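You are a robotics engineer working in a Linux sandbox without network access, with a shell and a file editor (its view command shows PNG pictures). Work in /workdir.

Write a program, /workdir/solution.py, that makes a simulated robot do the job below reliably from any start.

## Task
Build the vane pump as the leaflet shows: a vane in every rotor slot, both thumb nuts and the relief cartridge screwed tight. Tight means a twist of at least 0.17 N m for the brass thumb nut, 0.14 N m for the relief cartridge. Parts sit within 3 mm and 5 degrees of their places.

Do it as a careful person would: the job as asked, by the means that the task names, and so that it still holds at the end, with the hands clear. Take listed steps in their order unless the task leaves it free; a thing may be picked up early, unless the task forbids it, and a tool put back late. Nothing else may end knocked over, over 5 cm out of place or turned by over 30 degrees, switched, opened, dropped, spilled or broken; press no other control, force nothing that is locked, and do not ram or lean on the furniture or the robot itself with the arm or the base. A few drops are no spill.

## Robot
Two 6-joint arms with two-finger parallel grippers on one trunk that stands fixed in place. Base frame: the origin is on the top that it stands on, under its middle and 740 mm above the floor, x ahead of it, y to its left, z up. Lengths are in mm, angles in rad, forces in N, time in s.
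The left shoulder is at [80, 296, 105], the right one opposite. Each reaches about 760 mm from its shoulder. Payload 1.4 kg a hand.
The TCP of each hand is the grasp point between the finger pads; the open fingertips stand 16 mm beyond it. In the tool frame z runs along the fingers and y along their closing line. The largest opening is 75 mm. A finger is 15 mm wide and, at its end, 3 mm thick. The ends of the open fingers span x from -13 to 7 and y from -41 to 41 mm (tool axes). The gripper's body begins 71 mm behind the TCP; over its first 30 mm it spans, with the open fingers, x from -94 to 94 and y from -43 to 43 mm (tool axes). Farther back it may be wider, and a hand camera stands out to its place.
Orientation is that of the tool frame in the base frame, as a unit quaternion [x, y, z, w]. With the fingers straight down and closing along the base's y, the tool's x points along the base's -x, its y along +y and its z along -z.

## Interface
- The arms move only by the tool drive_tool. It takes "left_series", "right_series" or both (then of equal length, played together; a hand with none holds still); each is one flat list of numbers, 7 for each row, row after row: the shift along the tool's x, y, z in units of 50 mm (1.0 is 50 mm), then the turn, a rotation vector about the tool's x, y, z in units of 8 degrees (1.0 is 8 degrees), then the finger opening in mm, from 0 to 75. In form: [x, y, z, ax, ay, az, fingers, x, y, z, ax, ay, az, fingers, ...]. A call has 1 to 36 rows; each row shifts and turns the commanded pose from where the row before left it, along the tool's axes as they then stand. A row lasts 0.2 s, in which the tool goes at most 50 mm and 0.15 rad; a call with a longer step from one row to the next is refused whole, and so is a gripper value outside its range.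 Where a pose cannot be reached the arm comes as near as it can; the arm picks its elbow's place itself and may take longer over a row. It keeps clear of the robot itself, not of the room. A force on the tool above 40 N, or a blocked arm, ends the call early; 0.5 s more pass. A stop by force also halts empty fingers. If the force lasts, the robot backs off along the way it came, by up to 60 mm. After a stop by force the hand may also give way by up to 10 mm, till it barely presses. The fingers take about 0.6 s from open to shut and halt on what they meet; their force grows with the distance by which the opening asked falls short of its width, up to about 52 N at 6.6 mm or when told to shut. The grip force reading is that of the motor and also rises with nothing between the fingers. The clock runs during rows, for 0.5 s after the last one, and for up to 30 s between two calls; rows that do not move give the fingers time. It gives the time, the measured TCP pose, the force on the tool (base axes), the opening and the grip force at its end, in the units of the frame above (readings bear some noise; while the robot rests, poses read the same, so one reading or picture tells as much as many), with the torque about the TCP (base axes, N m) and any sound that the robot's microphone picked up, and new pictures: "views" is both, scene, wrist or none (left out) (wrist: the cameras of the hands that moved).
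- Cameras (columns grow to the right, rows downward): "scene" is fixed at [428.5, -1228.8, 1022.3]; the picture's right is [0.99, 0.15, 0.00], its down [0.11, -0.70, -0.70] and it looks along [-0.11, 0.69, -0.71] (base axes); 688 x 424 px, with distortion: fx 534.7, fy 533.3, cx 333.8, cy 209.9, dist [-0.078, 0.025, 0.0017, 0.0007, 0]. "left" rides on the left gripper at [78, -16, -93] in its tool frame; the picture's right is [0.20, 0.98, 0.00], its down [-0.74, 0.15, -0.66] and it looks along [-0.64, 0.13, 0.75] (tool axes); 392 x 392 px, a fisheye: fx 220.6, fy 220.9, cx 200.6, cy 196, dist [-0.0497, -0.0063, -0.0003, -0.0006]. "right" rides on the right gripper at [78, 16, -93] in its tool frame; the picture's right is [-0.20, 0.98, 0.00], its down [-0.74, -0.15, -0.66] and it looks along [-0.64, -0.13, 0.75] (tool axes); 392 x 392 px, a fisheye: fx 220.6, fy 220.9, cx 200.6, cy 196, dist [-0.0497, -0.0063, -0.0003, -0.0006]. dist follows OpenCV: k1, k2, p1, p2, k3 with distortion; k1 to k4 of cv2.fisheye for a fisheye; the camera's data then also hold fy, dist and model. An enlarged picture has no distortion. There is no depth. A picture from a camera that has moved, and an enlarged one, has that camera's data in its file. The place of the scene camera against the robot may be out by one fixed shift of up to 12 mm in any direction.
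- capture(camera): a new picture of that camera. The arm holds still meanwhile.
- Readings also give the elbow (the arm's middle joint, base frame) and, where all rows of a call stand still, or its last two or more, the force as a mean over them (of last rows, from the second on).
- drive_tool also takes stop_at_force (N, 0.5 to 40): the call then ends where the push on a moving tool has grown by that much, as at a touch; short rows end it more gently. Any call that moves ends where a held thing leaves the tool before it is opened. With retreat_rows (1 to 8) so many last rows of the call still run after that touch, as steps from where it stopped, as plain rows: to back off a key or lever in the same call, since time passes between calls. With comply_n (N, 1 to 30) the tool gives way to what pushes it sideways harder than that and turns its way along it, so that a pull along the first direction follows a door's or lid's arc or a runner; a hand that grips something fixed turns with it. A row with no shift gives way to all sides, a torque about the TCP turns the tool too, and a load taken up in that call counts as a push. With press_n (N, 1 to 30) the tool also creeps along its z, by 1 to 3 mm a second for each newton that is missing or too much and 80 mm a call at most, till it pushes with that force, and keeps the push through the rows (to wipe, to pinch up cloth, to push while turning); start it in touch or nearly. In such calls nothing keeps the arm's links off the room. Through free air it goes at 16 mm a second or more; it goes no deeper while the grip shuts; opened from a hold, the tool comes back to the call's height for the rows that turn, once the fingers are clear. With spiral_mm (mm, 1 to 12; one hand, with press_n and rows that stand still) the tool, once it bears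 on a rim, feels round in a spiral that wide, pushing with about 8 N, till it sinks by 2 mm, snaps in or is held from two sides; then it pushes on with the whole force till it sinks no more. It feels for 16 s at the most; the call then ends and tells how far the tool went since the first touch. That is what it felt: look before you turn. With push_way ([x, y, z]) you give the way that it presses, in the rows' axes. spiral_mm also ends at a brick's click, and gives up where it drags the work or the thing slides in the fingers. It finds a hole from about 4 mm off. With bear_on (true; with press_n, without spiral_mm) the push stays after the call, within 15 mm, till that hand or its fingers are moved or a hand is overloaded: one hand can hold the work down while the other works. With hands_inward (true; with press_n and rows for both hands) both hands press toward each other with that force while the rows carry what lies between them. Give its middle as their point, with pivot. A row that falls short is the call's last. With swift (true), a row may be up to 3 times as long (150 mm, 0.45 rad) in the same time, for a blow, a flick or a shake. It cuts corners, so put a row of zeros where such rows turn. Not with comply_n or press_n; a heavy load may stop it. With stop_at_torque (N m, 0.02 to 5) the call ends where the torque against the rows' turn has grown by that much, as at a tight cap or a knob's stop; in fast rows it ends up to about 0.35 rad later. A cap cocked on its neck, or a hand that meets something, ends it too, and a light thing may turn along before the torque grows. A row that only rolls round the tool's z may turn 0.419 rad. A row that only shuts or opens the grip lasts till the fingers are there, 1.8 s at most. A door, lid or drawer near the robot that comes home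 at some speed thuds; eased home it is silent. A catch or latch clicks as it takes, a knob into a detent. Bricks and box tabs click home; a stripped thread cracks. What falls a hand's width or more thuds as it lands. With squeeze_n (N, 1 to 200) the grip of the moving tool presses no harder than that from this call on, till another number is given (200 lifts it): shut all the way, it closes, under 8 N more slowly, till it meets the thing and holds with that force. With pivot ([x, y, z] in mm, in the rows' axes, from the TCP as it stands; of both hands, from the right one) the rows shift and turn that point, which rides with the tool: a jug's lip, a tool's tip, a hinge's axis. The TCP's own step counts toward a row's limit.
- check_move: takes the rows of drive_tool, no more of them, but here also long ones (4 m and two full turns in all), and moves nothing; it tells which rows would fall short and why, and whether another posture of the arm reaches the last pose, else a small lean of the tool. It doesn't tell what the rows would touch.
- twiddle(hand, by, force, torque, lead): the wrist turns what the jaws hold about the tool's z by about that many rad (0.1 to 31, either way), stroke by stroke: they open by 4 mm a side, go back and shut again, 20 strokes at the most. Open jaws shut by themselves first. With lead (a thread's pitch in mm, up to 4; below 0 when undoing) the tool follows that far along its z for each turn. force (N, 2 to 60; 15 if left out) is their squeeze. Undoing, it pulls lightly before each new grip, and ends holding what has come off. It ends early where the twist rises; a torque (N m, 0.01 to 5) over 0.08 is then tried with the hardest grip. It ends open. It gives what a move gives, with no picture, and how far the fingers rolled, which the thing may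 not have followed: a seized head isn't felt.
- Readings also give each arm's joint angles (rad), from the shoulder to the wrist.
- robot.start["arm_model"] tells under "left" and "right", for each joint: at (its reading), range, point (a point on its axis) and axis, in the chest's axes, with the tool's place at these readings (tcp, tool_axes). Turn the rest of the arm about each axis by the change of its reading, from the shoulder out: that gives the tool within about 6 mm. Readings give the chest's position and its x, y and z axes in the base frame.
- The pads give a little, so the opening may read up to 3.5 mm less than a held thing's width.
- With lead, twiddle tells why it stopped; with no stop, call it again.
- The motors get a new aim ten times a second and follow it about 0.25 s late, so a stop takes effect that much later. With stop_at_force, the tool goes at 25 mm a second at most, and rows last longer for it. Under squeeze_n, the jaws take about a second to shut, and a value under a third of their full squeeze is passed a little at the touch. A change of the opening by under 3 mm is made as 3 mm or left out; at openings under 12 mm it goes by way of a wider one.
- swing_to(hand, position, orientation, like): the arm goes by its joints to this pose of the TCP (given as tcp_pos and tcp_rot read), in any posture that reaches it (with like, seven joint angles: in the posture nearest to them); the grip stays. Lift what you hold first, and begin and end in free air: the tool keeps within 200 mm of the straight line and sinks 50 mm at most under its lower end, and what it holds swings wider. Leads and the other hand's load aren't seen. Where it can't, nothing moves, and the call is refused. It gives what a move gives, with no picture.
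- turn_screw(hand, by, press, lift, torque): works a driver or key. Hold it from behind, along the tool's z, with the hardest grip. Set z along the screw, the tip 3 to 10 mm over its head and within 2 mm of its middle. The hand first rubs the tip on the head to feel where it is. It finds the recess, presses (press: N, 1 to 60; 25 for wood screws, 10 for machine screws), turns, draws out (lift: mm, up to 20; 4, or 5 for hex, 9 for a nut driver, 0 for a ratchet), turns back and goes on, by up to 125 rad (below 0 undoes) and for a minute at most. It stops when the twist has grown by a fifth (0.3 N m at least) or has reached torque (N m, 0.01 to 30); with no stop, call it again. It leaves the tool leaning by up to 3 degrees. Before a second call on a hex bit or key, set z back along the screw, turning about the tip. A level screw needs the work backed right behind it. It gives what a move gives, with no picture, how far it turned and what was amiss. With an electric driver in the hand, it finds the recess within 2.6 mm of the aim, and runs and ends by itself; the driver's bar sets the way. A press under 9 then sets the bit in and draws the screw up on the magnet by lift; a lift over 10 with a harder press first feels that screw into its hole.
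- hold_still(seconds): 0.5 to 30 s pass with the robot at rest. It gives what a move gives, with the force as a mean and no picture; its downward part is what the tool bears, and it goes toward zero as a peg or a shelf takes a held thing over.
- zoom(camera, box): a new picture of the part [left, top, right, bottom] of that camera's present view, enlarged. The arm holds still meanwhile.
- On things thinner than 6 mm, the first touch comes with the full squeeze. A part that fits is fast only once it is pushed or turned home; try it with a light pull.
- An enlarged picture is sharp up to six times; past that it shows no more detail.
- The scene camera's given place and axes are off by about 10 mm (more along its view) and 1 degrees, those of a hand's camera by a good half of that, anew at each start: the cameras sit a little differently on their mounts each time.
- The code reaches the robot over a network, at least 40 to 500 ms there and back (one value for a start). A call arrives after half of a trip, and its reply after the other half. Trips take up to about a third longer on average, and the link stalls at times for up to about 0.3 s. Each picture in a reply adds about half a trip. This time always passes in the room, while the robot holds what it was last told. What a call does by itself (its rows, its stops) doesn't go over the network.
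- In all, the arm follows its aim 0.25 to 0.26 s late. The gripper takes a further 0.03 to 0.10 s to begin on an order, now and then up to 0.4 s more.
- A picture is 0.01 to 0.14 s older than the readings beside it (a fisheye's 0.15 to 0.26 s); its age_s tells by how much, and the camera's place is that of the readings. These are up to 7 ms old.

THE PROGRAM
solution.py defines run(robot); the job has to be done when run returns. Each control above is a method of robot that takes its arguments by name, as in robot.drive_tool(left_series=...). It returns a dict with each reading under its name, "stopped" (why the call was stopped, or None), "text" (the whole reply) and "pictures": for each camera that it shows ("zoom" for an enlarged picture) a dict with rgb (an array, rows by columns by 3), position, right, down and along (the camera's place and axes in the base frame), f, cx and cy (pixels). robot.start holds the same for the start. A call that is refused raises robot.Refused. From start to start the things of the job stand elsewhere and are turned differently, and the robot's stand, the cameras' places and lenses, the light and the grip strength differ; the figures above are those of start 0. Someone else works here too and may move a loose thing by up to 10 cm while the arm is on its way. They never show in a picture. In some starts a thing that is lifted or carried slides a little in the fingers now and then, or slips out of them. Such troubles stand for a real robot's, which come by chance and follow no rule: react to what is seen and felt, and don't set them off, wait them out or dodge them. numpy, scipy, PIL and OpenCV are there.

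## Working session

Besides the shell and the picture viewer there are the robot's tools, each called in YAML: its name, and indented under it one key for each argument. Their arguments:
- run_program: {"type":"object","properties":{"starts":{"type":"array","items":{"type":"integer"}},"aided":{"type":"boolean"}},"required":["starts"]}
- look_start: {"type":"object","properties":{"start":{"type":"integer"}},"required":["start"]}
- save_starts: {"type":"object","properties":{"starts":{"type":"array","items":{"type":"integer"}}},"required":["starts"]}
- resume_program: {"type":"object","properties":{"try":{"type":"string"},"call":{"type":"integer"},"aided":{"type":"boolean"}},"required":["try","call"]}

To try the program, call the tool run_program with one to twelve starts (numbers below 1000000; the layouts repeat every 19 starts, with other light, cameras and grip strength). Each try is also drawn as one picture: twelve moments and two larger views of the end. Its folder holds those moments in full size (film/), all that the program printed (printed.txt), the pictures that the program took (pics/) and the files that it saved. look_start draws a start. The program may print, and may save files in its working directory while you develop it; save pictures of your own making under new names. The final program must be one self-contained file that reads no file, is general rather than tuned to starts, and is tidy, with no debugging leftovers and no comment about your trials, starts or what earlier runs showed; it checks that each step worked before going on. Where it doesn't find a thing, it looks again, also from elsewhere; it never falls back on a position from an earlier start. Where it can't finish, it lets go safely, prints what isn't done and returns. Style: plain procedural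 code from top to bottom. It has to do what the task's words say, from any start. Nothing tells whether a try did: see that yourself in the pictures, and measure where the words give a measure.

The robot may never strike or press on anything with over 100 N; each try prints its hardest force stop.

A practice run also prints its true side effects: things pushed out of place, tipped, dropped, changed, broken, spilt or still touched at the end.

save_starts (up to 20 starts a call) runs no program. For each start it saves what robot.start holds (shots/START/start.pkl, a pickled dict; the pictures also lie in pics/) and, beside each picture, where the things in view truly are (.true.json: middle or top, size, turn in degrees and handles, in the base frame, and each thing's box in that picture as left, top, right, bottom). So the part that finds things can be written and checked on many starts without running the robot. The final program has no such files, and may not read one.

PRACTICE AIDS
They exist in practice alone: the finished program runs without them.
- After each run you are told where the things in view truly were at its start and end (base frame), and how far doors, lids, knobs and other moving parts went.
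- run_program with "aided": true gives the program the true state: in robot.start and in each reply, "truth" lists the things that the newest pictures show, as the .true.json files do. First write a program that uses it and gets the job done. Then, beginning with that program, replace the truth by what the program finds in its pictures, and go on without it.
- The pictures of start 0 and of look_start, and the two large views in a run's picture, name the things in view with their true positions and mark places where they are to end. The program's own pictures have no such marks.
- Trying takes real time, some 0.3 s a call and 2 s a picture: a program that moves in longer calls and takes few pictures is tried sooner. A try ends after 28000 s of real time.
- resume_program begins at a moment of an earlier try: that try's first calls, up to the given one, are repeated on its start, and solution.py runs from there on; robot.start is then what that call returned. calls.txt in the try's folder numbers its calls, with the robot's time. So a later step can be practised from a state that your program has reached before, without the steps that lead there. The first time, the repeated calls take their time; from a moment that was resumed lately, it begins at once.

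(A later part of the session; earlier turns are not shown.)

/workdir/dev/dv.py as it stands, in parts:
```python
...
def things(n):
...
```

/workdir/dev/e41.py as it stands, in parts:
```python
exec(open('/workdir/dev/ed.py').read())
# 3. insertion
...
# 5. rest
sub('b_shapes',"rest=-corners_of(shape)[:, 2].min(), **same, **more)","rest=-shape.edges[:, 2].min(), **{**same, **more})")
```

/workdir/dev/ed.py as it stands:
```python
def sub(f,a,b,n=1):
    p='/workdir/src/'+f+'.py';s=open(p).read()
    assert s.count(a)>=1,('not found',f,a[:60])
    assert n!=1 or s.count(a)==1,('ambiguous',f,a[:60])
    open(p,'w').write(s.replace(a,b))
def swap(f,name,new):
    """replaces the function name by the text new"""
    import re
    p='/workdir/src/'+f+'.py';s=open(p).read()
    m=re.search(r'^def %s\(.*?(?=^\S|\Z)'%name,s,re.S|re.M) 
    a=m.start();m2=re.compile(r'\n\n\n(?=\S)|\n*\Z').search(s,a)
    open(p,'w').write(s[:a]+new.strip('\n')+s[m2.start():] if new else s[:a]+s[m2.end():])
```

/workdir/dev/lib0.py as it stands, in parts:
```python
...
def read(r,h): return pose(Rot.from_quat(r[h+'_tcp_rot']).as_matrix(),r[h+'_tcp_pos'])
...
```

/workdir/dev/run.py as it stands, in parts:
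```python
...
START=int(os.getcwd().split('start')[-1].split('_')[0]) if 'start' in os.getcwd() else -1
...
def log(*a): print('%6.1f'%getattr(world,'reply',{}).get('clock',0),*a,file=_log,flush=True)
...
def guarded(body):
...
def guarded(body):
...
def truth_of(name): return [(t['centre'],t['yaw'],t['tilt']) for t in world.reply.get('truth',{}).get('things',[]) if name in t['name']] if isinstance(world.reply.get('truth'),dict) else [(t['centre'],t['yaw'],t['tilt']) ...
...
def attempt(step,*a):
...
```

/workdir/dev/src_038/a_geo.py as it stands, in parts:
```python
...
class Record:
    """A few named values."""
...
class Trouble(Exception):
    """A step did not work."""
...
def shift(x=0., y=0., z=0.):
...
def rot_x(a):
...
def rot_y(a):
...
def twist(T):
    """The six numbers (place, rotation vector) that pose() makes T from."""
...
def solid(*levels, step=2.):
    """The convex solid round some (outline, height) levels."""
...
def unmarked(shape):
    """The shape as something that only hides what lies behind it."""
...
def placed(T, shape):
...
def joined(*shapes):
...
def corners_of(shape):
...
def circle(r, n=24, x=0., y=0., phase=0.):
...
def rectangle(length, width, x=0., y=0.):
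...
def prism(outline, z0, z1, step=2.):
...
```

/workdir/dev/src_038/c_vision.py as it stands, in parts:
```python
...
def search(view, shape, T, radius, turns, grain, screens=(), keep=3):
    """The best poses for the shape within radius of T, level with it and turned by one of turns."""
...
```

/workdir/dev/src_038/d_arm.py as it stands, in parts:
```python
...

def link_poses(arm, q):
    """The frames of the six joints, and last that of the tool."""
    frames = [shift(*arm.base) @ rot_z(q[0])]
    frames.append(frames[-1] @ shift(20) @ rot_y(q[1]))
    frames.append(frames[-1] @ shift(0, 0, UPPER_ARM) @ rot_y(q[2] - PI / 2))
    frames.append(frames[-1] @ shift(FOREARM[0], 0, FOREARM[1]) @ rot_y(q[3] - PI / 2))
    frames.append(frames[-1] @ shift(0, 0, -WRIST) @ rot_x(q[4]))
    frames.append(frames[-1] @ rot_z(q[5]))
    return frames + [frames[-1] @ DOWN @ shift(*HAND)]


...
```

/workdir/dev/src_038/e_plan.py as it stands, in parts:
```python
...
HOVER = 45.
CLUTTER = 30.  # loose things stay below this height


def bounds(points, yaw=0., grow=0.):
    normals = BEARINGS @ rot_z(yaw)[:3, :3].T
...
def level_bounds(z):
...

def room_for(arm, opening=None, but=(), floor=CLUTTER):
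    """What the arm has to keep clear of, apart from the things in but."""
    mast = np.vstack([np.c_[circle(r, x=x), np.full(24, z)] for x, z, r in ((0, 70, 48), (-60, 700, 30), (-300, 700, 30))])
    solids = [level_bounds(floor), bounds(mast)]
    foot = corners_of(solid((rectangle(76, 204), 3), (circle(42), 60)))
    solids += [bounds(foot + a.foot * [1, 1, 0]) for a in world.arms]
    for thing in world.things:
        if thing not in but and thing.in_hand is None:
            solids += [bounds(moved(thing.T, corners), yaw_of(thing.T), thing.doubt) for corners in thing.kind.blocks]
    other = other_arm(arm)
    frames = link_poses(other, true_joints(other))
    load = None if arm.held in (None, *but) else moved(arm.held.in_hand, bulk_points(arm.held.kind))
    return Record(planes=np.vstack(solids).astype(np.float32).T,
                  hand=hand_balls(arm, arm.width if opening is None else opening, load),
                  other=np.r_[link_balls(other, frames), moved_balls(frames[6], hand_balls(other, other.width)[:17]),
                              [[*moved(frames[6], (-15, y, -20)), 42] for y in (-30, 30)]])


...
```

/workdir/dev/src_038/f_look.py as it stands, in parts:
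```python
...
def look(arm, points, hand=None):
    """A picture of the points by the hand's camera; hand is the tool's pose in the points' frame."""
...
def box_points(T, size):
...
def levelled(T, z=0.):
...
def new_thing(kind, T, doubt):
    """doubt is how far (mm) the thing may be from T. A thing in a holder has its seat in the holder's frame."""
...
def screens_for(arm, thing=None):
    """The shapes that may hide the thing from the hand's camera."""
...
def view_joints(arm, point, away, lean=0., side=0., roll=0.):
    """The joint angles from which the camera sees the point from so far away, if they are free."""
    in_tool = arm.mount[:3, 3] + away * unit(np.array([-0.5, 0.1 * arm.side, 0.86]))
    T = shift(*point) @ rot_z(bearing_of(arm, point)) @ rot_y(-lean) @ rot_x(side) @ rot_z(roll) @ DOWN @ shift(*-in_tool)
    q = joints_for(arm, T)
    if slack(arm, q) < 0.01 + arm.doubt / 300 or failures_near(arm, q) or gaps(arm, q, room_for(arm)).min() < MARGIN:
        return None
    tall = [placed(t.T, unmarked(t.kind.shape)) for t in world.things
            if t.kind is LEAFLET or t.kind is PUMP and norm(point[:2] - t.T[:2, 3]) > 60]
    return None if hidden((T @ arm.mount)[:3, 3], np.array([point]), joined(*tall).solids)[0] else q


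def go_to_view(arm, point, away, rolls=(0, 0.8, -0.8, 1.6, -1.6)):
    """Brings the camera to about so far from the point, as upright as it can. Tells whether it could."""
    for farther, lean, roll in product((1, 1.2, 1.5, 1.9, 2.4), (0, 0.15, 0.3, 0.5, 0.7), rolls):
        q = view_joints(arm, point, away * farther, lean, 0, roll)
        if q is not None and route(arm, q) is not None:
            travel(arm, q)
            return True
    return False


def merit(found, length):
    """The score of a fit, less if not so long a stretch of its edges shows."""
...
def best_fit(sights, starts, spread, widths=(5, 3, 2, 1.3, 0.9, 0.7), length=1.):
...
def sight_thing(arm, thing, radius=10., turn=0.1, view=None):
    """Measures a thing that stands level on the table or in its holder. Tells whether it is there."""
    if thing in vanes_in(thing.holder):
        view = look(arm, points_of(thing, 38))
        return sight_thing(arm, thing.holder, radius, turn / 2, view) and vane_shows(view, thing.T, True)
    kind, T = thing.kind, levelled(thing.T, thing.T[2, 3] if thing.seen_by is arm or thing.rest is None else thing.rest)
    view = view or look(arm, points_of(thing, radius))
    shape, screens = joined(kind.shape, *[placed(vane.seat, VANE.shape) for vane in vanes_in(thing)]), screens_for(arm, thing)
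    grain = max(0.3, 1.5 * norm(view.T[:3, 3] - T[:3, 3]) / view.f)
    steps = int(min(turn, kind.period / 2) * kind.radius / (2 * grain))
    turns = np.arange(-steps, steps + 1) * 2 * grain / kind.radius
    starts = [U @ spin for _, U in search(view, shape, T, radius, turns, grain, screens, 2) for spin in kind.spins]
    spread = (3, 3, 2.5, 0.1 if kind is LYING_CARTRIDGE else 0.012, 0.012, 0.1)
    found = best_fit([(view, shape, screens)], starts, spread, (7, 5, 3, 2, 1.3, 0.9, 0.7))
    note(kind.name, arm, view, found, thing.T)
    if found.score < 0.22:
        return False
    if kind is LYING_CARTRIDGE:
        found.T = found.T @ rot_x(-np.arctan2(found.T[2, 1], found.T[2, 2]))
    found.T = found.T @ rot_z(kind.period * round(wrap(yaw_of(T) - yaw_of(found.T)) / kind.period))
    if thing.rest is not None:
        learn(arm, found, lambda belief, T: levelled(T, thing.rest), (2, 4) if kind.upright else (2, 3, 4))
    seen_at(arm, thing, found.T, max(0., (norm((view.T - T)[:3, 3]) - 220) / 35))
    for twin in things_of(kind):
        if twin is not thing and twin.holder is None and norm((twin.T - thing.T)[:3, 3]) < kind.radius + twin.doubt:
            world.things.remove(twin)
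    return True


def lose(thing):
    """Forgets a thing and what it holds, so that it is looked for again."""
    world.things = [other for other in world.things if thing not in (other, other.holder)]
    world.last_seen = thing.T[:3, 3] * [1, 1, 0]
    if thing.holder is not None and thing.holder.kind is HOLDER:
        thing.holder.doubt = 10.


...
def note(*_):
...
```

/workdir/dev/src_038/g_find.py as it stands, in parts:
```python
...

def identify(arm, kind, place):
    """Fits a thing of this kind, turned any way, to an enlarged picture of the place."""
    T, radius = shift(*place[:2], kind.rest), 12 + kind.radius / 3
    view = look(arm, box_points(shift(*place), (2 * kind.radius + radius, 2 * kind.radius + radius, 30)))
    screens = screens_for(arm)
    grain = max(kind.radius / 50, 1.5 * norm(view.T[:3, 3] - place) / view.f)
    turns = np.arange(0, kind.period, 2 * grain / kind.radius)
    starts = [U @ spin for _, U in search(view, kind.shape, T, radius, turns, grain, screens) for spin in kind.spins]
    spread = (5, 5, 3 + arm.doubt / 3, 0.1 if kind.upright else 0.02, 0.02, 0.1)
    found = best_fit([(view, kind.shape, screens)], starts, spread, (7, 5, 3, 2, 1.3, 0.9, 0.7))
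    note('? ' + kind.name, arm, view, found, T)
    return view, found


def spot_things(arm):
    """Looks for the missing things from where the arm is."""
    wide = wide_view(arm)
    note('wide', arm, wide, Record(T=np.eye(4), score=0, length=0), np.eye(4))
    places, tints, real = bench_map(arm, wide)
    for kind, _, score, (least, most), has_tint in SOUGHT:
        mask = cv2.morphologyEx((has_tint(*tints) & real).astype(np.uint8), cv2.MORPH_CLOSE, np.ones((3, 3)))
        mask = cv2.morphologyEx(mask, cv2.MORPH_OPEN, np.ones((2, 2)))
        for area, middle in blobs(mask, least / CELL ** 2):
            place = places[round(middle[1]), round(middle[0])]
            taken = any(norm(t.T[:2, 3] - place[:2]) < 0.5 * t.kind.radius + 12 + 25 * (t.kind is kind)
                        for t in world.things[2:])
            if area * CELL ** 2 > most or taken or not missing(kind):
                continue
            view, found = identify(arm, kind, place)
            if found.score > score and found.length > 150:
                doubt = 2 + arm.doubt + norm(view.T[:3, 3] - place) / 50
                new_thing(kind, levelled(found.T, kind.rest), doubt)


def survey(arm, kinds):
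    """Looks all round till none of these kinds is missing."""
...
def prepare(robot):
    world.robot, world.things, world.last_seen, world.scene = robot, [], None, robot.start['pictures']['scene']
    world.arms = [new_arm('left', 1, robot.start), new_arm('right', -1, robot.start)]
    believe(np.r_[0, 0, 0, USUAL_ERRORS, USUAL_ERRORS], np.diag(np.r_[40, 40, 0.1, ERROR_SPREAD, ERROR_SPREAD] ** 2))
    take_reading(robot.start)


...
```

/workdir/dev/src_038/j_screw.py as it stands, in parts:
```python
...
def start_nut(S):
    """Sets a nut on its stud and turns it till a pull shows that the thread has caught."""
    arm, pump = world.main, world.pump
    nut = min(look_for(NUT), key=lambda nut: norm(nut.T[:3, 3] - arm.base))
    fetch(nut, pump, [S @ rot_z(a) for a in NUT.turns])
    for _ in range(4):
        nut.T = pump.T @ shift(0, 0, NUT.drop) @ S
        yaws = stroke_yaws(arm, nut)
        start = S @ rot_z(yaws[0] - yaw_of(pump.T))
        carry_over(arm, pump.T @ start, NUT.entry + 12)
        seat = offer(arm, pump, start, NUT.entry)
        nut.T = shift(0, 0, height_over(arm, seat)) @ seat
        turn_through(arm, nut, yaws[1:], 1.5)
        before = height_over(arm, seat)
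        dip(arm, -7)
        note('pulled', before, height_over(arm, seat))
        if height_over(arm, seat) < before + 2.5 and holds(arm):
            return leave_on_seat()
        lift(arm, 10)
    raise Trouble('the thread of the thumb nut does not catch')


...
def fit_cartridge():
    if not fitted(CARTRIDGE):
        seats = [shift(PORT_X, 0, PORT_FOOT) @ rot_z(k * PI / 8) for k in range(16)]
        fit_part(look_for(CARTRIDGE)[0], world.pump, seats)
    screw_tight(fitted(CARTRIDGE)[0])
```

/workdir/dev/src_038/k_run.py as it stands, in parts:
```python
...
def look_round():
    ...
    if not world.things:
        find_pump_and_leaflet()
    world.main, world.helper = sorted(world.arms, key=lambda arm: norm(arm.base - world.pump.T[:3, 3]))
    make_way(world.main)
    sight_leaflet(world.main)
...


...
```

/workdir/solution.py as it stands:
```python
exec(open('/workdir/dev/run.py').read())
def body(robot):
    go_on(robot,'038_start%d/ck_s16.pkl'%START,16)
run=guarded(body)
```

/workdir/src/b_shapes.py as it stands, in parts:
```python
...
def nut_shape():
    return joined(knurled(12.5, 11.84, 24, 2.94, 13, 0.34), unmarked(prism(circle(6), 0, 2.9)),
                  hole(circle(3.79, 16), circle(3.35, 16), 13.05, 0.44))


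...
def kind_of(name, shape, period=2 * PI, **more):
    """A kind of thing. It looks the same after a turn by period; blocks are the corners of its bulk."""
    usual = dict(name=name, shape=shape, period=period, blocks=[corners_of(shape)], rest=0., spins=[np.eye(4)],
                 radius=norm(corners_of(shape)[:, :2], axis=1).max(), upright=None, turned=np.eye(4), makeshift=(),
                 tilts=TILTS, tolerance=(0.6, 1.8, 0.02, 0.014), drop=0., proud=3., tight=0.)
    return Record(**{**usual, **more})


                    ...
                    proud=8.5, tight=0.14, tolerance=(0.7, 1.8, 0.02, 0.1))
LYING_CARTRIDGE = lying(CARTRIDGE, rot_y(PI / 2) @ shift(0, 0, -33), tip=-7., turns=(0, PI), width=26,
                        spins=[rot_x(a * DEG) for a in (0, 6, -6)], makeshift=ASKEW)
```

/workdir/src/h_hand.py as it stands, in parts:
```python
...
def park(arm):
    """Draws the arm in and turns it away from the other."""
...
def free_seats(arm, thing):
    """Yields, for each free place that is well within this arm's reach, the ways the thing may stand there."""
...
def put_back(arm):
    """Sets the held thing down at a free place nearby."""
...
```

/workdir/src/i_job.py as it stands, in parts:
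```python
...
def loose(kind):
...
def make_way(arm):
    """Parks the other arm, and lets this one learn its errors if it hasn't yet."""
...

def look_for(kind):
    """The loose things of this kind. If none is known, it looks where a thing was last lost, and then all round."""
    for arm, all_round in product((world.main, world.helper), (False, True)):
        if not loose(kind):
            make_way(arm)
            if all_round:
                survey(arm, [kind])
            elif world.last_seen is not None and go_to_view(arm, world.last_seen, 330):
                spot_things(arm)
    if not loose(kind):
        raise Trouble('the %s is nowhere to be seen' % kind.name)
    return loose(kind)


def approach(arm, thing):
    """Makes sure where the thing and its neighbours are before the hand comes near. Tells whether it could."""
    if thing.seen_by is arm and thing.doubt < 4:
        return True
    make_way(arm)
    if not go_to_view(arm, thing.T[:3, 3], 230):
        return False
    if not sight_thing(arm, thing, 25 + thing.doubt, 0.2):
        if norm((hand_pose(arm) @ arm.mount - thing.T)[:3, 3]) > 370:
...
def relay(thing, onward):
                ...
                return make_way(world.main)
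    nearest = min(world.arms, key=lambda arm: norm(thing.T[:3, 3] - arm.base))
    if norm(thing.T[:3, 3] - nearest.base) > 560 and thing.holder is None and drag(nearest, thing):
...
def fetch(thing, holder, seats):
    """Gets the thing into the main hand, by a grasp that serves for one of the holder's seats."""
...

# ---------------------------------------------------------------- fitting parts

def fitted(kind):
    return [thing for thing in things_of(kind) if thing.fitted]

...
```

```bash
cd /workdir; cat > dev/e42.py <<'EOF'
exec(open('/workdir/dev/ed.py').read())
# 2. search
sub('e_plan','''CLUTTER = 30.  # loose things stay below this height
''','''CLUTTER = 30.  # loose things stay below this height
MAST = unmarked(solid((circle(48), 70), (circle(30, x=-60), 700), (circle(30, x=-300), 700), step=99))
FOOT = unmarked(solid((rectangle(76, 204), 3), (circle(42), 60), step=99))
''')
sub('e_plan','''def room_for(arm''','''def trunk():
    return [MAST] + [placed(shift(*arm.foot[:2]), FOOT) for arm in world.arms]


def room_for(arm''')
sub('e_plan','''    mast = np.vstack([np.c_[circle(r, x=x), np.full(24, z)] for x, z, r in ((0, 70, 48), (-60, 700, 30), (-300, 700, 30))])
    solids = [level_bounds(floor), bounds(mast)]
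    foot = corners_of(solid((rectangle(76, 204), 3), (circle(42), 60)))
    solids += [bounds(foot + a.foot * [1, 1, 0]) for a in world.arms]
''','''    solids = [level_bounds(floor)] + [bounds(corners_of(part)) for part in trunk()]
''')
sub('f_look','np.array([point]), joined(*tall).solids)[0]','np.array([point]), joined(MAST, *tall).solids)[0]')
sub('f_look','product((1, 1.2, 1.5, 1.9, 2.4),','product((1, 1.2, 0.8, 1.5, 0.65, 1.9, 2.4),')
sub('d_arm','''def link_poses''','''def arms_by_nearness(point):
    return sorted(world.arms, key=lambda arm: norm(arm.base - point))


def link_poses''')
sub('k_run','sorted(world.arms, key=lambda arm: norm(arm.base - world.pump.T[:3, 3]))','arms_by_nearness(world.pump.T[:3, 3])')
sub('i_job','min(world.arms, key=lambda arm: norm(thing.T[:3, 3] - arm.base))','arms_by_nearness(thing.T[:3, 3])[0]')
sub('f_look',"    world.last_seen = thing.T[:3, 3] * [1, 1, 0]\n","    world.last_seen[thing.kind.name] = thing.T[:3, 3] * [1, 1, 0]\n")
sub('g_find',"robot, [], None, robot.start","robot, [], {}, robot.start")
swap('i_job','look_for','''
def look_for(kind):
    """The loose things of this kind.

    While none is known, it looks where one was lost, then all round, and then closely round that place and the trunk.
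    """
    lost = [world.last_seen[kind.name]] if kind.name in world.last_seen else []
    nooks = [np.r_[spot, 0] for x, y, _ in lost for spot in circle(110, 6, x, y)]
    nooks += [np.array([x, y, 0.]) for x, y in ((20, 130), (140, 0), (20, -130))]
    looks = [*product(arms_by_nearness(lost[0]) if lost else (), lost), (world.main, None), (world.helper, None)]
    for arm, spot in looks + [(arms_by_nearness(spot)[0], spot) for spot in nooks]:
        if loose(kind):
            break
        make_way(arm)
        if spot is None:
            survey(arm, [kind])
        elif go_to_view(arm, spot, 330):
            spot_things(arm)
    if not loose(kind):
        raise Trouble('the %s is nowhere to be seen' % kind.name)
    return loose(kind)
''')
# 6. fallen things
sub('b_shapes',"upright=None, turned=np.eye(4), makeshift=(),\n                 tilts=TILTS, ","upright=None, turned=np.eye(4), toward=None,\n                 rolls=False, makeshift=(), tilts=TILTS, ")
swap('b_shapes','lying','''
def lying(kind, angle, middle, **more):
    """The same kind of thing, tipped by angle about its y at the height middle."""
    turned = rot_y(angle) @ shift(0, 0, -middle)
    shape, rolls = placed(turned, kind.shape), angle < PI
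    usual = {name: vars(kind)[name] for name in ('weight', 'width', 'tolerance', 'entry', 'drop')}
    return kind_of(kind.name, shape, 2 * PI if rolls else kind.period, upright=kind, turned=turned, rolls=rolls,
                   rest=-shape.edges[:, 2].min(), spins=[turned @ spin @ inv(turned) for spin in kind.spins],
                   turns=(0, PI), **{**usual, **more})
''')
sub('b_shapes','''LYING_CARTRIDGE = lying(CARTRIDGE, rot_y(PI / 2) @ shift(0, 0, -33), tip=-7., turns=(0, PI), width=26,
                        spins=[rot_x(a * DEG) for a in (0, 6, -6)], makeshift=ASKEW)''',
'''LYING_CARTRIDGE = lying(CARTRIDGE, PI / 2, 33, tip=-7., makeshift=ASKEW)

# A thing that has fallen may lie in a way that it can't be fitted from; a quarter turn makes it the kind toward.
LYING_NUT = lying(NUT, PI / 2, 8, tip=-7., drop=0., toward=NUT)
FALLEN = [LYING_NUT, lying(NUT, PI, 13, tip=1.5, drop=0., toward=LYING_NUT),
          lying(CARTRIDGE, PI, 42, tip=3., drop=0., toward=LYING_CARTRIDGE)]''')
sub('b_shapes','unmarked(prism(circle(6), 0, 2.9))','prism(circle(6), 0, 2.9)')
sub('f_look','0.1 if kind is LYING_CARTRIDGE else 0.012','0.1 if kind.rolls else 0.012')
sub('f_look','    if kind is LYING_CARTRIDGE:\n','    if kind.rolls:\n')
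sub('f_look','(2, 4) if kind.upright else','(2, 4) if kind.rolls else')
swap('g_find','identify','''
def identify(arm, name, place, thing=None):
    """Fits the thing of that name, turned any way, to an enlarged picture of the place.

    Once it has been lost, it may also have fallen over. Returns the kind that fits best, and its fit.
    """
    kinds = [kind for kind in [row[0] for row in SOUGHT] + FALLEN * (name in world.last_seen) if kind.name == name]
    radius = 12 + kinds[0].radius / 3
    size = 2 * kinds[0].radius + radius
    view, screens = look(arm, box_points(shift(*place), (size, size, 30 if len(kinds) == 1 else size))), screens_for(arm, thing)
    fits = []
    for kind in kinds:
        grain = max(kind.radius / 50, 1.5 * norm(view.T[:3, 3] - place) / view.f)
        T, turns = shift(*place[:2], kind.rest), np.arange(0, kind.period, 2 * grain / kind.radius)
        starts = [U @ spin for _, U in search(view, kind.shape, T, radius, turns, grain, screens) for spin in kind.spins]
        spread = (5, 5, 3 + arm.doubt / 3, 0.1 if kind.rolls else 0.02, 0.02, 0.1)
        fits.append((kind, best_fit([(view, kind.shape, screens)], starts, spread, (7, 5, 3, 2, 1.3, 0.9, 0.7))))
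        note('? ' + kind.name, arm, view, fits[-1][1], T)
    return max(fits, key=lambda pair: merit(pair[1], 150))
''')
sub('g_find','''            view, found = identify(arm, kind, place)
            if found.score > score and found.length > 150:
                doubt = 2 + arm.doubt + norm(view.T[:3, 3] - place) / 50
                new_thing(kind, levelled(found.T, kind.rest), doubt)
''','''            lies_as, found = identify(arm, kind.name, place)
            if found.score > score and found.length > 150:
                new_thing(lies_as, levelled(found.T, lies_as.rest), 2 + arm.doubt + norm(wide.T[:3, 3] - place) / 50)
''')
sub('g_find','25 * (t.kind is kind)','25 * (t.kind.name == kind.name)')
sub('i_job','''

# ---------------------------------------------------------------- fitting parts
''','''

def turn_over(thing, toward):
    """Takes a thing that has fallen over and sets it down a quarter turn further, as the kind toward."""
    quarter = toward.turned @ inv(thing.kind.turned)
    seats = [levelled(seat, toward.rest) @ quarter for seats in islice(free_seats(world.main, thing), 6) for seat in seats]
    fetch(thing, Record(T=np.eye(4)), seats)
    thing.kind, thing.in_hand = toward, thing.in_hand @ inv(quarter)
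    put_back(world.main)


def see_how_it_lies(thing):
    for arm in arms_by_nearness(thing.T[:3, 3]):
        make_way(arm)
        if go_to_view(arm, thing.T[:3, 3], 230):
            kind, found = identify(arm, thing.kind.name, thing.T[:3, 3], thing)
            if found.score < 0.22:
                lose(thing)
                raise Trouble('the %s is not where it was' % kind.name)
            thing.kind, thing.T, thing.rest, thing.doubt = kind, levelled(found.T, kind.rest), kind.rest, 5.
            return


def nearest_loose(kind):
    """The loose thing of this kind to be fitted next. If it has fallen over, it is set right first."""
    thing = min(look_for(kind), key=lambda thing: norm(thing.T[:3, 3] - world.main.base))
    for _ in range(5):
        if kind.name in world.last_seen and thing.rest is not None:
            see_how_it_lies(thing)
        if thing.kind.toward is None:
            return thing
        turn_over(thing, thing.kind.toward)
    raise Trouble('the %s does not stay the right way up' % kind.name)


# ---------------------------------------------------------------- fitting parts
''')
sub('j_screw',"min(look_for(NUT), key=lambda nut: norm(nut.T[:3, 3] - arm.base))","nearest_loose(NUT)")
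sub('j_screw',"look_for(CARTRIDGE)[0]","nearest_loose(CARTRIDGE)")
EOF
python dev/e42.py; grep -n "last_seen" src/*.py; python - <<'EOF'
exec(open('/workdir/dev/dv.py').read())
for k in FALLEN+[LYING_CARTRIDGE]: print(k.name,k.rest,k.radius,k.period,k.rolls,twist(k.spins[1]))
EOF
grep -h "CHECKPOINT s2 " runs/038_*/log.txt; grep -n "last_seen\|ALLK" dev/*.py | cut -c1-150 | head -20
```

```text
src/f_look.py:257:    world.last_seen[thing.kind.name] = thing.T[:3, 3] * [1, 1, 0]
src/g_find.py:117:    kinds = [kind for kind in [row[0] for row in SOUGHT] + FALLEN * (name in world.last_seen) if kind.name == name]
src/g_find.py:174:    world.robot, world.things, world.last_seen, world.scene = robot, [], {}, robot.start['pictures']['scene']
src/i_job.py:24:    lost = [world.last_seen[kind.name]] if kind.name in world.last_seen else []
src/i_job.py:173:        if kind.name in world.last_seen and thing.rest is not None:
thumb nut 12.5 12.62450924076015 6.283185307179586 True [0.   0.   0.   0.09 0.   0.  ]
thumb nut 0.05000000000000071 11.810000000000002 0.2617993877991494 False [ 0.    0.    0.    0.    0.   -0.09]
relief cartridge -0.060000000000002274 12.240000000000002 0.3141592653589793 False [ 0.   0.   0.   0.   0.  -0.1]
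relief cartridge 13.0 33.3429587769292 6.283185307179586 True [0.  0.  0.  0.1 0.  0. ]
 107.5 CHECKPOINT s2 call 62
 232.7 CHECKPOINT s2 call 89
 118.1 CHECKPOINT s2 call 60
 120.5 CHECKPOINT s2 call 56
  98.4 CHECKPOINT s2 call 54
 126.5 CHECKPOINT s2 call 75
 195.5 CHECKPOINT s2 call 87
 214.9 CHECKPOINT s2 call 101
 104.5 CHECKPOINT s2 call 67
 131.7 CHECKPOINT s2 call 74
 207.4 CHECKPOINT s2 call 107
 115.8 CHECKPOINT s2 call 60
dev/e42.py:28:sub('f_look',"    world.last_seen = thing.T[:3, 3] * [1, 1, 0]\n","    world.last_seen[thing.kind.name] = thing.T[:3, 3] * [1, 1, 0]\n")
dev/e42.py:36:    lost = [world.last_seen[kind.name]] if kind.name in world.last_seen else []
dev/e42.py:82:    kinds = [kind for kind in [row[0] for row in SOUGHT] + FALLEN * (name in world.last_seen) if kind.name == name]
dev/e42.py:135:        if kind.name in world.last_seen and thing.rest is not None:
dev/final.py:1309:    world.last_seen = thing.T[:3, 3] * [1, 1, 0]
dev/final.py:1531:    world.robot, world.things, world.last_seen, world.scene = robot, [], None, robot.start['pictures']['scene']
dev/final.py:1831:            elif world.last_seen is not None and go_to_view(arm, world.last_seen, 330):
dev/run.py:57:ALLK={k:v for k,v in globals().items() if isinstance(v,Record) and hasattr(v,'blocks')}
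dev/run.py:62:            for k,v in ALLK.items():
dev/run.py:69:        def persistent_load(s,k): return robot if k=='robot' else ALLK[k]
```

```bash
cd /workdir; cat > dev/probe_fallen.py <<'EOF'
exec(open('/workdir/dev/run.py').read())
LIMIT.update(troubles=10,clock=1500)
NUT2=Record(**{**vars(NUT),'tilts':TILTS,'turns':(0,PI),'drop':0.})
def tell(tag,name): log('TRUTH',tag,truth_of(name))
def topple(kind,tos):
    t=nearest_loose(kind)
    if kind is NUT: t.kind=NUT2
    for to in tos: turn_over(t,to)
    park(world.main);lose(t)
    for o in loose(kind): world.things.remove(o)
def recover(kind):
    t=nearest_loose(kind);log('RECOVERED',t.kind.name,t.kind.upright is not None,t.T[:3,3]);sight_thing(world.main,t);tell('rec',kind.name.split()[-1])
def body(robot):
    prepare(robot)
    for name,*st in STEPS[:2]: attempt(*st)
    jobs=[(NUT,[LYING_NUT]),(NUT,[LYING_NUT,FALLEN[1]]),(CARTRIDGE,[FALLEN[2]])]
    for kind,tos in (jobs[START%2::2] if START%2 else jobs[0::2]):
        attempt(topple,kind,tos);attempt(recover,kind)
    attempt(withdraw)
run=guarded(body)
EOF
cp dev/probe_fallen.py solution.py
```

```text
(no output)
```

run_program:
  starts: [0,3,11,2]
  aided: true

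```text
start 0: the program ran to its end; ended at 707 s after 3109 calls; force stops 0; side effects: none; picture: runs/040_start0/film.png
truly, at the start (base frame, mm): bronze port plate middle [174.0, -200.0, 4.0], turned 32.0 degrees; cam ring middle [303.0, -33.0, 12.0], turned -36.0 degrees; slotted rotor middle [215.0, 68.0, 12.0], turned 0.0 degrees; pump vane middle [450.0, -363.0, 16.0], turned 39.0 degrees; pump vane middle [475.0, -394.0, 16.0], turned 39.0 degrees; pump vane middle [501.0, -425.0, 16.0], turned 39.0 degrees; pump vane middle [526.0, -456.0, 16.0], turned 39.0 degrees; pump vane middle [481.0, -338.0, 16.0], turned 39.0 degrees; pump vane middle [506.0, -368.0, 16.0], turned 39.0 degrees; pump vane middle [532.0, -399.0, 16.0], turned 39.0 degrees; pump vane middle [557.0, -430.0, 16.0], turned 39.0 degrees; clear pump cover middle [147.0, 201.0, 6.0], turned -100.0 degrees; brass thumb nut middle [519.0, -596.0, 7.0], turned 36.0 degrees; brass thumb nut middle [356.0, -396.0, 7.0], turned -148.0 degrees; relief cartridge middle [539.0, -308.0, 13.0], turned 73.0 degrees; leaflet middle [694.0, 227.0, 133.0], turned 135.0 degrees
truly, at the end (base frame, mm): bronze port plate middle [174.0, -200.0, 4.0], turned 32.0 degrees; cam ring middle [303.0, -33.0, 12.0], turned -36.0 degrees; slotted rotor middle [215.0, 68.0, 12.0], turned 0.0 degrees; pump vane middle [450.0, -363.0, 16.0], turned 39.0 degrees; pump vane middle [475.0, -394.0, 16.0], turned 39.0 degrees; pump vane middle [501.0, -425.0, 16.0], turned 39.0 degrees; pump vane middle [526.0, -456.0, 16.0], turned 39.0 degrees; pump vane middle [481.0, -338.0, 16.0], turned 39.0 degrees; pump vane middle [506.0, -368.0, 16.0], turned 39.0 degrees; pump vane middle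 [532.0, -399.0, 16.0], turned 39.0 degrees; pump vane middle [557.0, -430.0, 16.0], turned 39.0 degrees; clear pump cover middle [147.0, 201.0, 6.0], turned -100.0 degrees; brass thumb nut middle [519.0, -596.0, 7.0], turned 36.0 degrees; brass thumb nut middle [356.0, -396.0, 7.0], turned -148.0 degrees; relief cartridge middle [539.0, -308.0, 13.0], turned 73.0 degrees; vane holder middle [503.0, -397.0, 6.0], turned -51.0 degrees
Trouble: no arm can fetch the thumb nut.
Trouble: no arm can fetch the thumb nut.
Trouble: no arm can fetch the thumb nut.
Trouble: no arm can fetch the thumb nut.
Trouble: no arm can fetch the thumb nut.
Trouble: no arm can fetch the thumb nut.
Trouble: no arm can fetch the thumb nut.
Trouble: no arm can fetch the relief cartridge.
Trouble: no arm can fetch the relief cartridge.
fetch the relief cartridge

During handling of the above exception, another exception occurred:

Traceback (most recent call last):
  File "<string>", line 75, in run
  File "solution.py", line 18, in body
    attempt(topple,kind,tos);attempt(recover,kind)
    ~~~~~~~^^^^^^^^^^^^^^^^^
  File "<string>", line 84, in attempt
  File "/workdir/src/k_run.py", line 52, in attempt
    note('TROUBLE', trouble)
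    ~~~~^^^^^^^^^^^^^^^^^^^^
  File "<string>", line 100, in note
<run_path>.Abort: dev abort

start 3: the program ran to its end; ended at 370 s after 886 calls; force stops 0; side effects: none; picture: runs/040_start3/film.png
truly, at the start (base frame, mm): bronze port plate middle [208.0, -247.0, 4.0], turned 46.0 degrees; cam ring middle [240.0, -3.0, 12.0], turned -50.0 degrees; slotted rotor middle [180.0, -85.0, 12.0], turned -17.0 degrees; pump vane middle [471.0, -388.0, 16.0], turned 24.0 degrees; pump vane middle [488.0, -425.0, 16.0], turned 24.0 degrees; pump vane middle [504.0, -461.0, 16.0], turned 24.0 degrees; pump vane middle [520.0, -498.0, 16.0], turned 24.0 degrees; pump vane middle [508.0, -372.0, 16.0], turned 24.0 degrees; pump vane middle [524.0, -409.0, 16.0], turned 24.0 degrees; pump vane middle [541.0, -445.0, 16.0], turned 24.0 degrees; pump vane middle [557.0, -482.0, 16.0], turned 24.0 degrees; clear pump cover middle [76.0, 95.0, 6.0], turned 48.0 degrees; brass thumb nut middle [451.0, -310.0, 7.0], turned 122.0 degrees; brass thumb nut middle [685.0, -285.0, 7.0], turned -46.0 degrees; relief cartridge middle [590.0, -335.0, 13.0], turned -152.0 degrees; leaflet middle [504.0, 4.0, 133.0], turned -48.0 degrees
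truly, at the end (base frame, mm): bronze port plate middle [208.0, -247.0, 4.0], turned 46.0 degrees; cam ring middle [240.0, -3.0, 12.0], turned -50.0 degrees; slotted rotor middle [180.0, -85.0, 12.0], turned -17.0 degrees; pump vane middle [471.0, -388.0, 16.0], turned 24.0 degrees; pump vane middle [488.0, -425.0, 16.0], turned 24.0 degrees; pump vane middle [504.0, -461.0, 16.0], turned 24.0 degrees; pump vane middle [520.0, -498.0, 16.0], turned 24.0 degrees; pump vane middle [508.0, -372.0, 16.0], turned 24.0 degrees; pump vane middle [524.0, -409.0, 16.0], turned 24.0 degrees; pump vane middle [541.0, -445.0, 16.0], turned 24.0 degrees; pump vane middle [557.0, -482.0, 16.0], turned 24.0 degrees; clear pump cover middle [76.0, 95.0, 6.0], turned 48.0 degrees; brass thumb nut middle [451.0, -310.0, 7.0], turned 122.0 degrees; brass thumb nut middle [685.0, -285.0, 7.0], turned -46.0 degrees; relief cartridge middle [590.0, -335.0, 13.0], turned -152.0 degrees; vane holder middle [514.0, -435.0, 6.0], turned -66.0 degrees
Trouble: no arm can fetch the thumb nut.
Trouble: no arm can fetch the thumb nut.
Trouble: no arm can fetch the thumb nut.
Trouble: no arm can fetch the thumb nut.
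Trouble: no arm can fetch the thumb nut.
Trouble: no arm can fetch the thumb nut.
Trouble: no arm can fetch the thumb nut.

start 11: the program ran to its end; ended at 411 s after 442 calls; force stops 0; side effects: none; picture: runs/040_start11/film.png
truly, at the start (base frame, mm): bronze port plate middle [534.0, 279.0, 4.0], turned -139.0 degrees; cam ring middle [473.0, 77.0, 12.0], turned 38.0 degrees; slotted rotor middle [331.0, 306.0, 12.0], turned -43.0 degrees; pump vane middle [223.0, 102.0, 16.0], turned -75.0 degrees; pump vane middle [185.0, 91.0, 16.0], turned -75.0 degrees; pump vane middle [146.0, 81.0, 16.0], turned -75.0 degrees; pump vane middle [107.0, 71.0, 16.0], turned -75.0 degrees; pump vane middle [234.0, 63.0, 16.0], turned -75.0 degrees; pump vane middle [195.0, 53.0, 16.0], turned -75.0 degrees; pump vane middle [156.0, 43.0, 16.0], turned -75.0 degrees; pump vane middle [118.0, 32.0, 16.0], turned -75.0 degrees; clear pump cover middle [565.0, 444.0, 6.0], turned 73.0 degrees; brass thumb nut middle [52.0, 94.0, 7.0], turned -25.0 degrees; brass thumb nut middle [375.0, -91.0, 7.0], turned 33.0 degrees; relief cartridge middle [30.0, -91.0, 13.0], turned 65.0 degrees; cartridge holder middle [170.0, -134.0, 9.0], turned -135.0 degrees
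truly, at the end (base frame, mm): bronze port plate middle [534.0, 279.0, 4.0], turned -139.0 degrees; cam ring middle [473.0, 77.0, 12.0], turned 38.0 degrees; slotted rotor middle [331.0, 306.0, 12.0], turned -43.0 degrees; pump vane middle [223.0, 102.0, 16.0], turned -75.0 degrees; pump vane middle [185.0, 91.0, 16.0], turned -75.0 degrees; pump vane middle [146.0, 81.0, 16.0], turned -75.0 degrees; pump vane middle [107.0, 71.0, 16.0], turned -75.0 degrees; pump vane middle [234.0, 63.0, 16.0], turned -75.0 degrees; pump vane middle [195.0, 53.0, 16.0], turned -75.0 degrees; pump vane middle [156.0, 43.0, 16.0], turned -75.0 degrees; pump vane middle [118.0, 32.0, 16.0], turned -75.0 degrees; clear pump cover middle [565.0, 444.0, 6.0], turned 73.0 degrees; brass thumb nut middle [52.0, 94.0, 7.0], turned -25.0 degrees; brass thumb nut middle [375.0, -91.0, 7.0], turned 33.0 degrees; relief cartridge middle [30.0, -91.0, 13.0], turned 65.0 degrees; cartridge holder middle [170.0, -134.0, 9.0], turned -135.0 degrees
Trouble: no arm can fetch the thumb nut.
Trouble: no arm can fetch the thumb nut.
Trouble: no arm can fetch the thumb nut.
Trouble: no arm can fetch the thumb nut.
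Trouble: no arm can fetch the thumb nut.
Trouble: no arm can fetch the thumb nut.
Trouble: no arm can fetch the thumb nut.

start 2: the program ran to its end; ended at 739 s after 1754 calls; force stops 0; side effects: none; picture: runs/040_start2/film.png
truly, at the start (base frame, mm): bronze port plate middle [125.0, -64.0, 4.0], turned 153.0 degrees; cam ring middle [433.0, -156.0, 12.0], turned -148.0 degrees; slotted rotor middle [369.0, -14.0, 12.0], turned 106.0 degrees; pump vane middle [139.0, -426.0, 16.0], turned 33.0 degrees; pump vane middle [161.0, -460.0, 16.0], turned 33.0 degrees; pump vane middle [182.0, -493.0, 16.0], turned 33.0 degrees; pump vane middle [204.0, -527.0, 16.0], turned 33.0 degrees; pump vane middle [173.0, -404.0, 16.0], turned 33.0 degrees; pump vane middle [194.0, -438.0, 16.0], turned 33.0 degrees; pump vane middle [216.0, -472.0, 16.0], turned 33.0 degrees; pump vane middle [238.0, -505.0, 16.0], turned 33.0 degrees; clear pump cover middle [364.0, 178.0, 6.0], turned 66.0 degrees; brass thumb nut middle [98.0, -175.0, 7.0], turned 14.0 degrees; brass thumb nut middle [328.0, -386.0, 7.0], turned -163.0 degrees; relief cartridge middle [223.0, -640.0, 13.0], turned -35.0 degrees; vane holder middle [188.0, -466.0, 6.0], turned -57.0 degrees
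truly, at the end (base frame, mm): bronze port plate middle [125.0, -64.0, 4.0], turned 153.0 degrees; cam ring middle [433.0, -156.0, 12.0], turned -148.0 degrees; slotted rotor middle [369.0, -14.0, 12.0], turned 106.0 degrees; pump vane middle [139.0, -426.0, 16.0], turned 33.0 degrees; pump vane middle [161.0, -460.0, 16.0], turned 33.0 degrees; pump vane middle [182.0, -493.0, 16.0], turned 33.0 degrees; pump vane middle [204.0, -527.0, 16.0], turned 33.0 degrees; pump vane middle [173.0, -404.0, 16.0], turned 33.0 degrees; pump vane middle [194.0, -438.0, 16.0], turned 33.0 degrees; pump vane middle [216.0, -472.0, 16.0], turned 33.0 degrees; pump vane middle [238.0, -505.0, 16.0], turned 33.0 degrees; clear pump cover middle [364.0, 178.0, 6.0], turned 66.0 degrees; brass thumb nut middle [98.0, -175.0, 7.0], turned 14.0 degrees; brass thumb nut middle [328.0, -386.0, 7.0], turned -163.0 degrees; relief cartridge middle [223.0, -640.0, 13.0], turned -35.0 degrees; vane holder middle [188.0, -466.0, 6.0], turned -57.0 degrees
Trouble: no arm can fetch the thumb nut.
Trouble: no arm can fetch the thumb nut.
Trouble: no arm can fetch the thumb nut.
Trouble: no arm can fetch the thumb nut.
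Trouble: no arm can fetch the thumb nut.
Trouble: no arm can fetch the thumb nut.
Trouble: no arm can fetch the thumb nut.
Trouble: no arm can fetch the relief cartridge.
Trouble: no arm can fetch the relief cartridge.
fetch the relief cartridge

During handling of the above exception, another exception occurred:

Traceback (most recent call last):
  File "<string>", line 75, in run
  File "solution.py", line 18, in body
    attempt(topple,kind,tos);attempt(recover,kind)
    ~~~~~~~^^^^^^^^^^^^^^^^^
  File "<string>", line 84, in attempt
  File "/workdir/src/k_run.py", line 52, in attempt
    note('TROUBLE', trouble)
    ~~~~^^^^^^^^^^^^^^^^^^^^
  File "<string>", line 100, in note
<run_path>.Abort: dev abort
```

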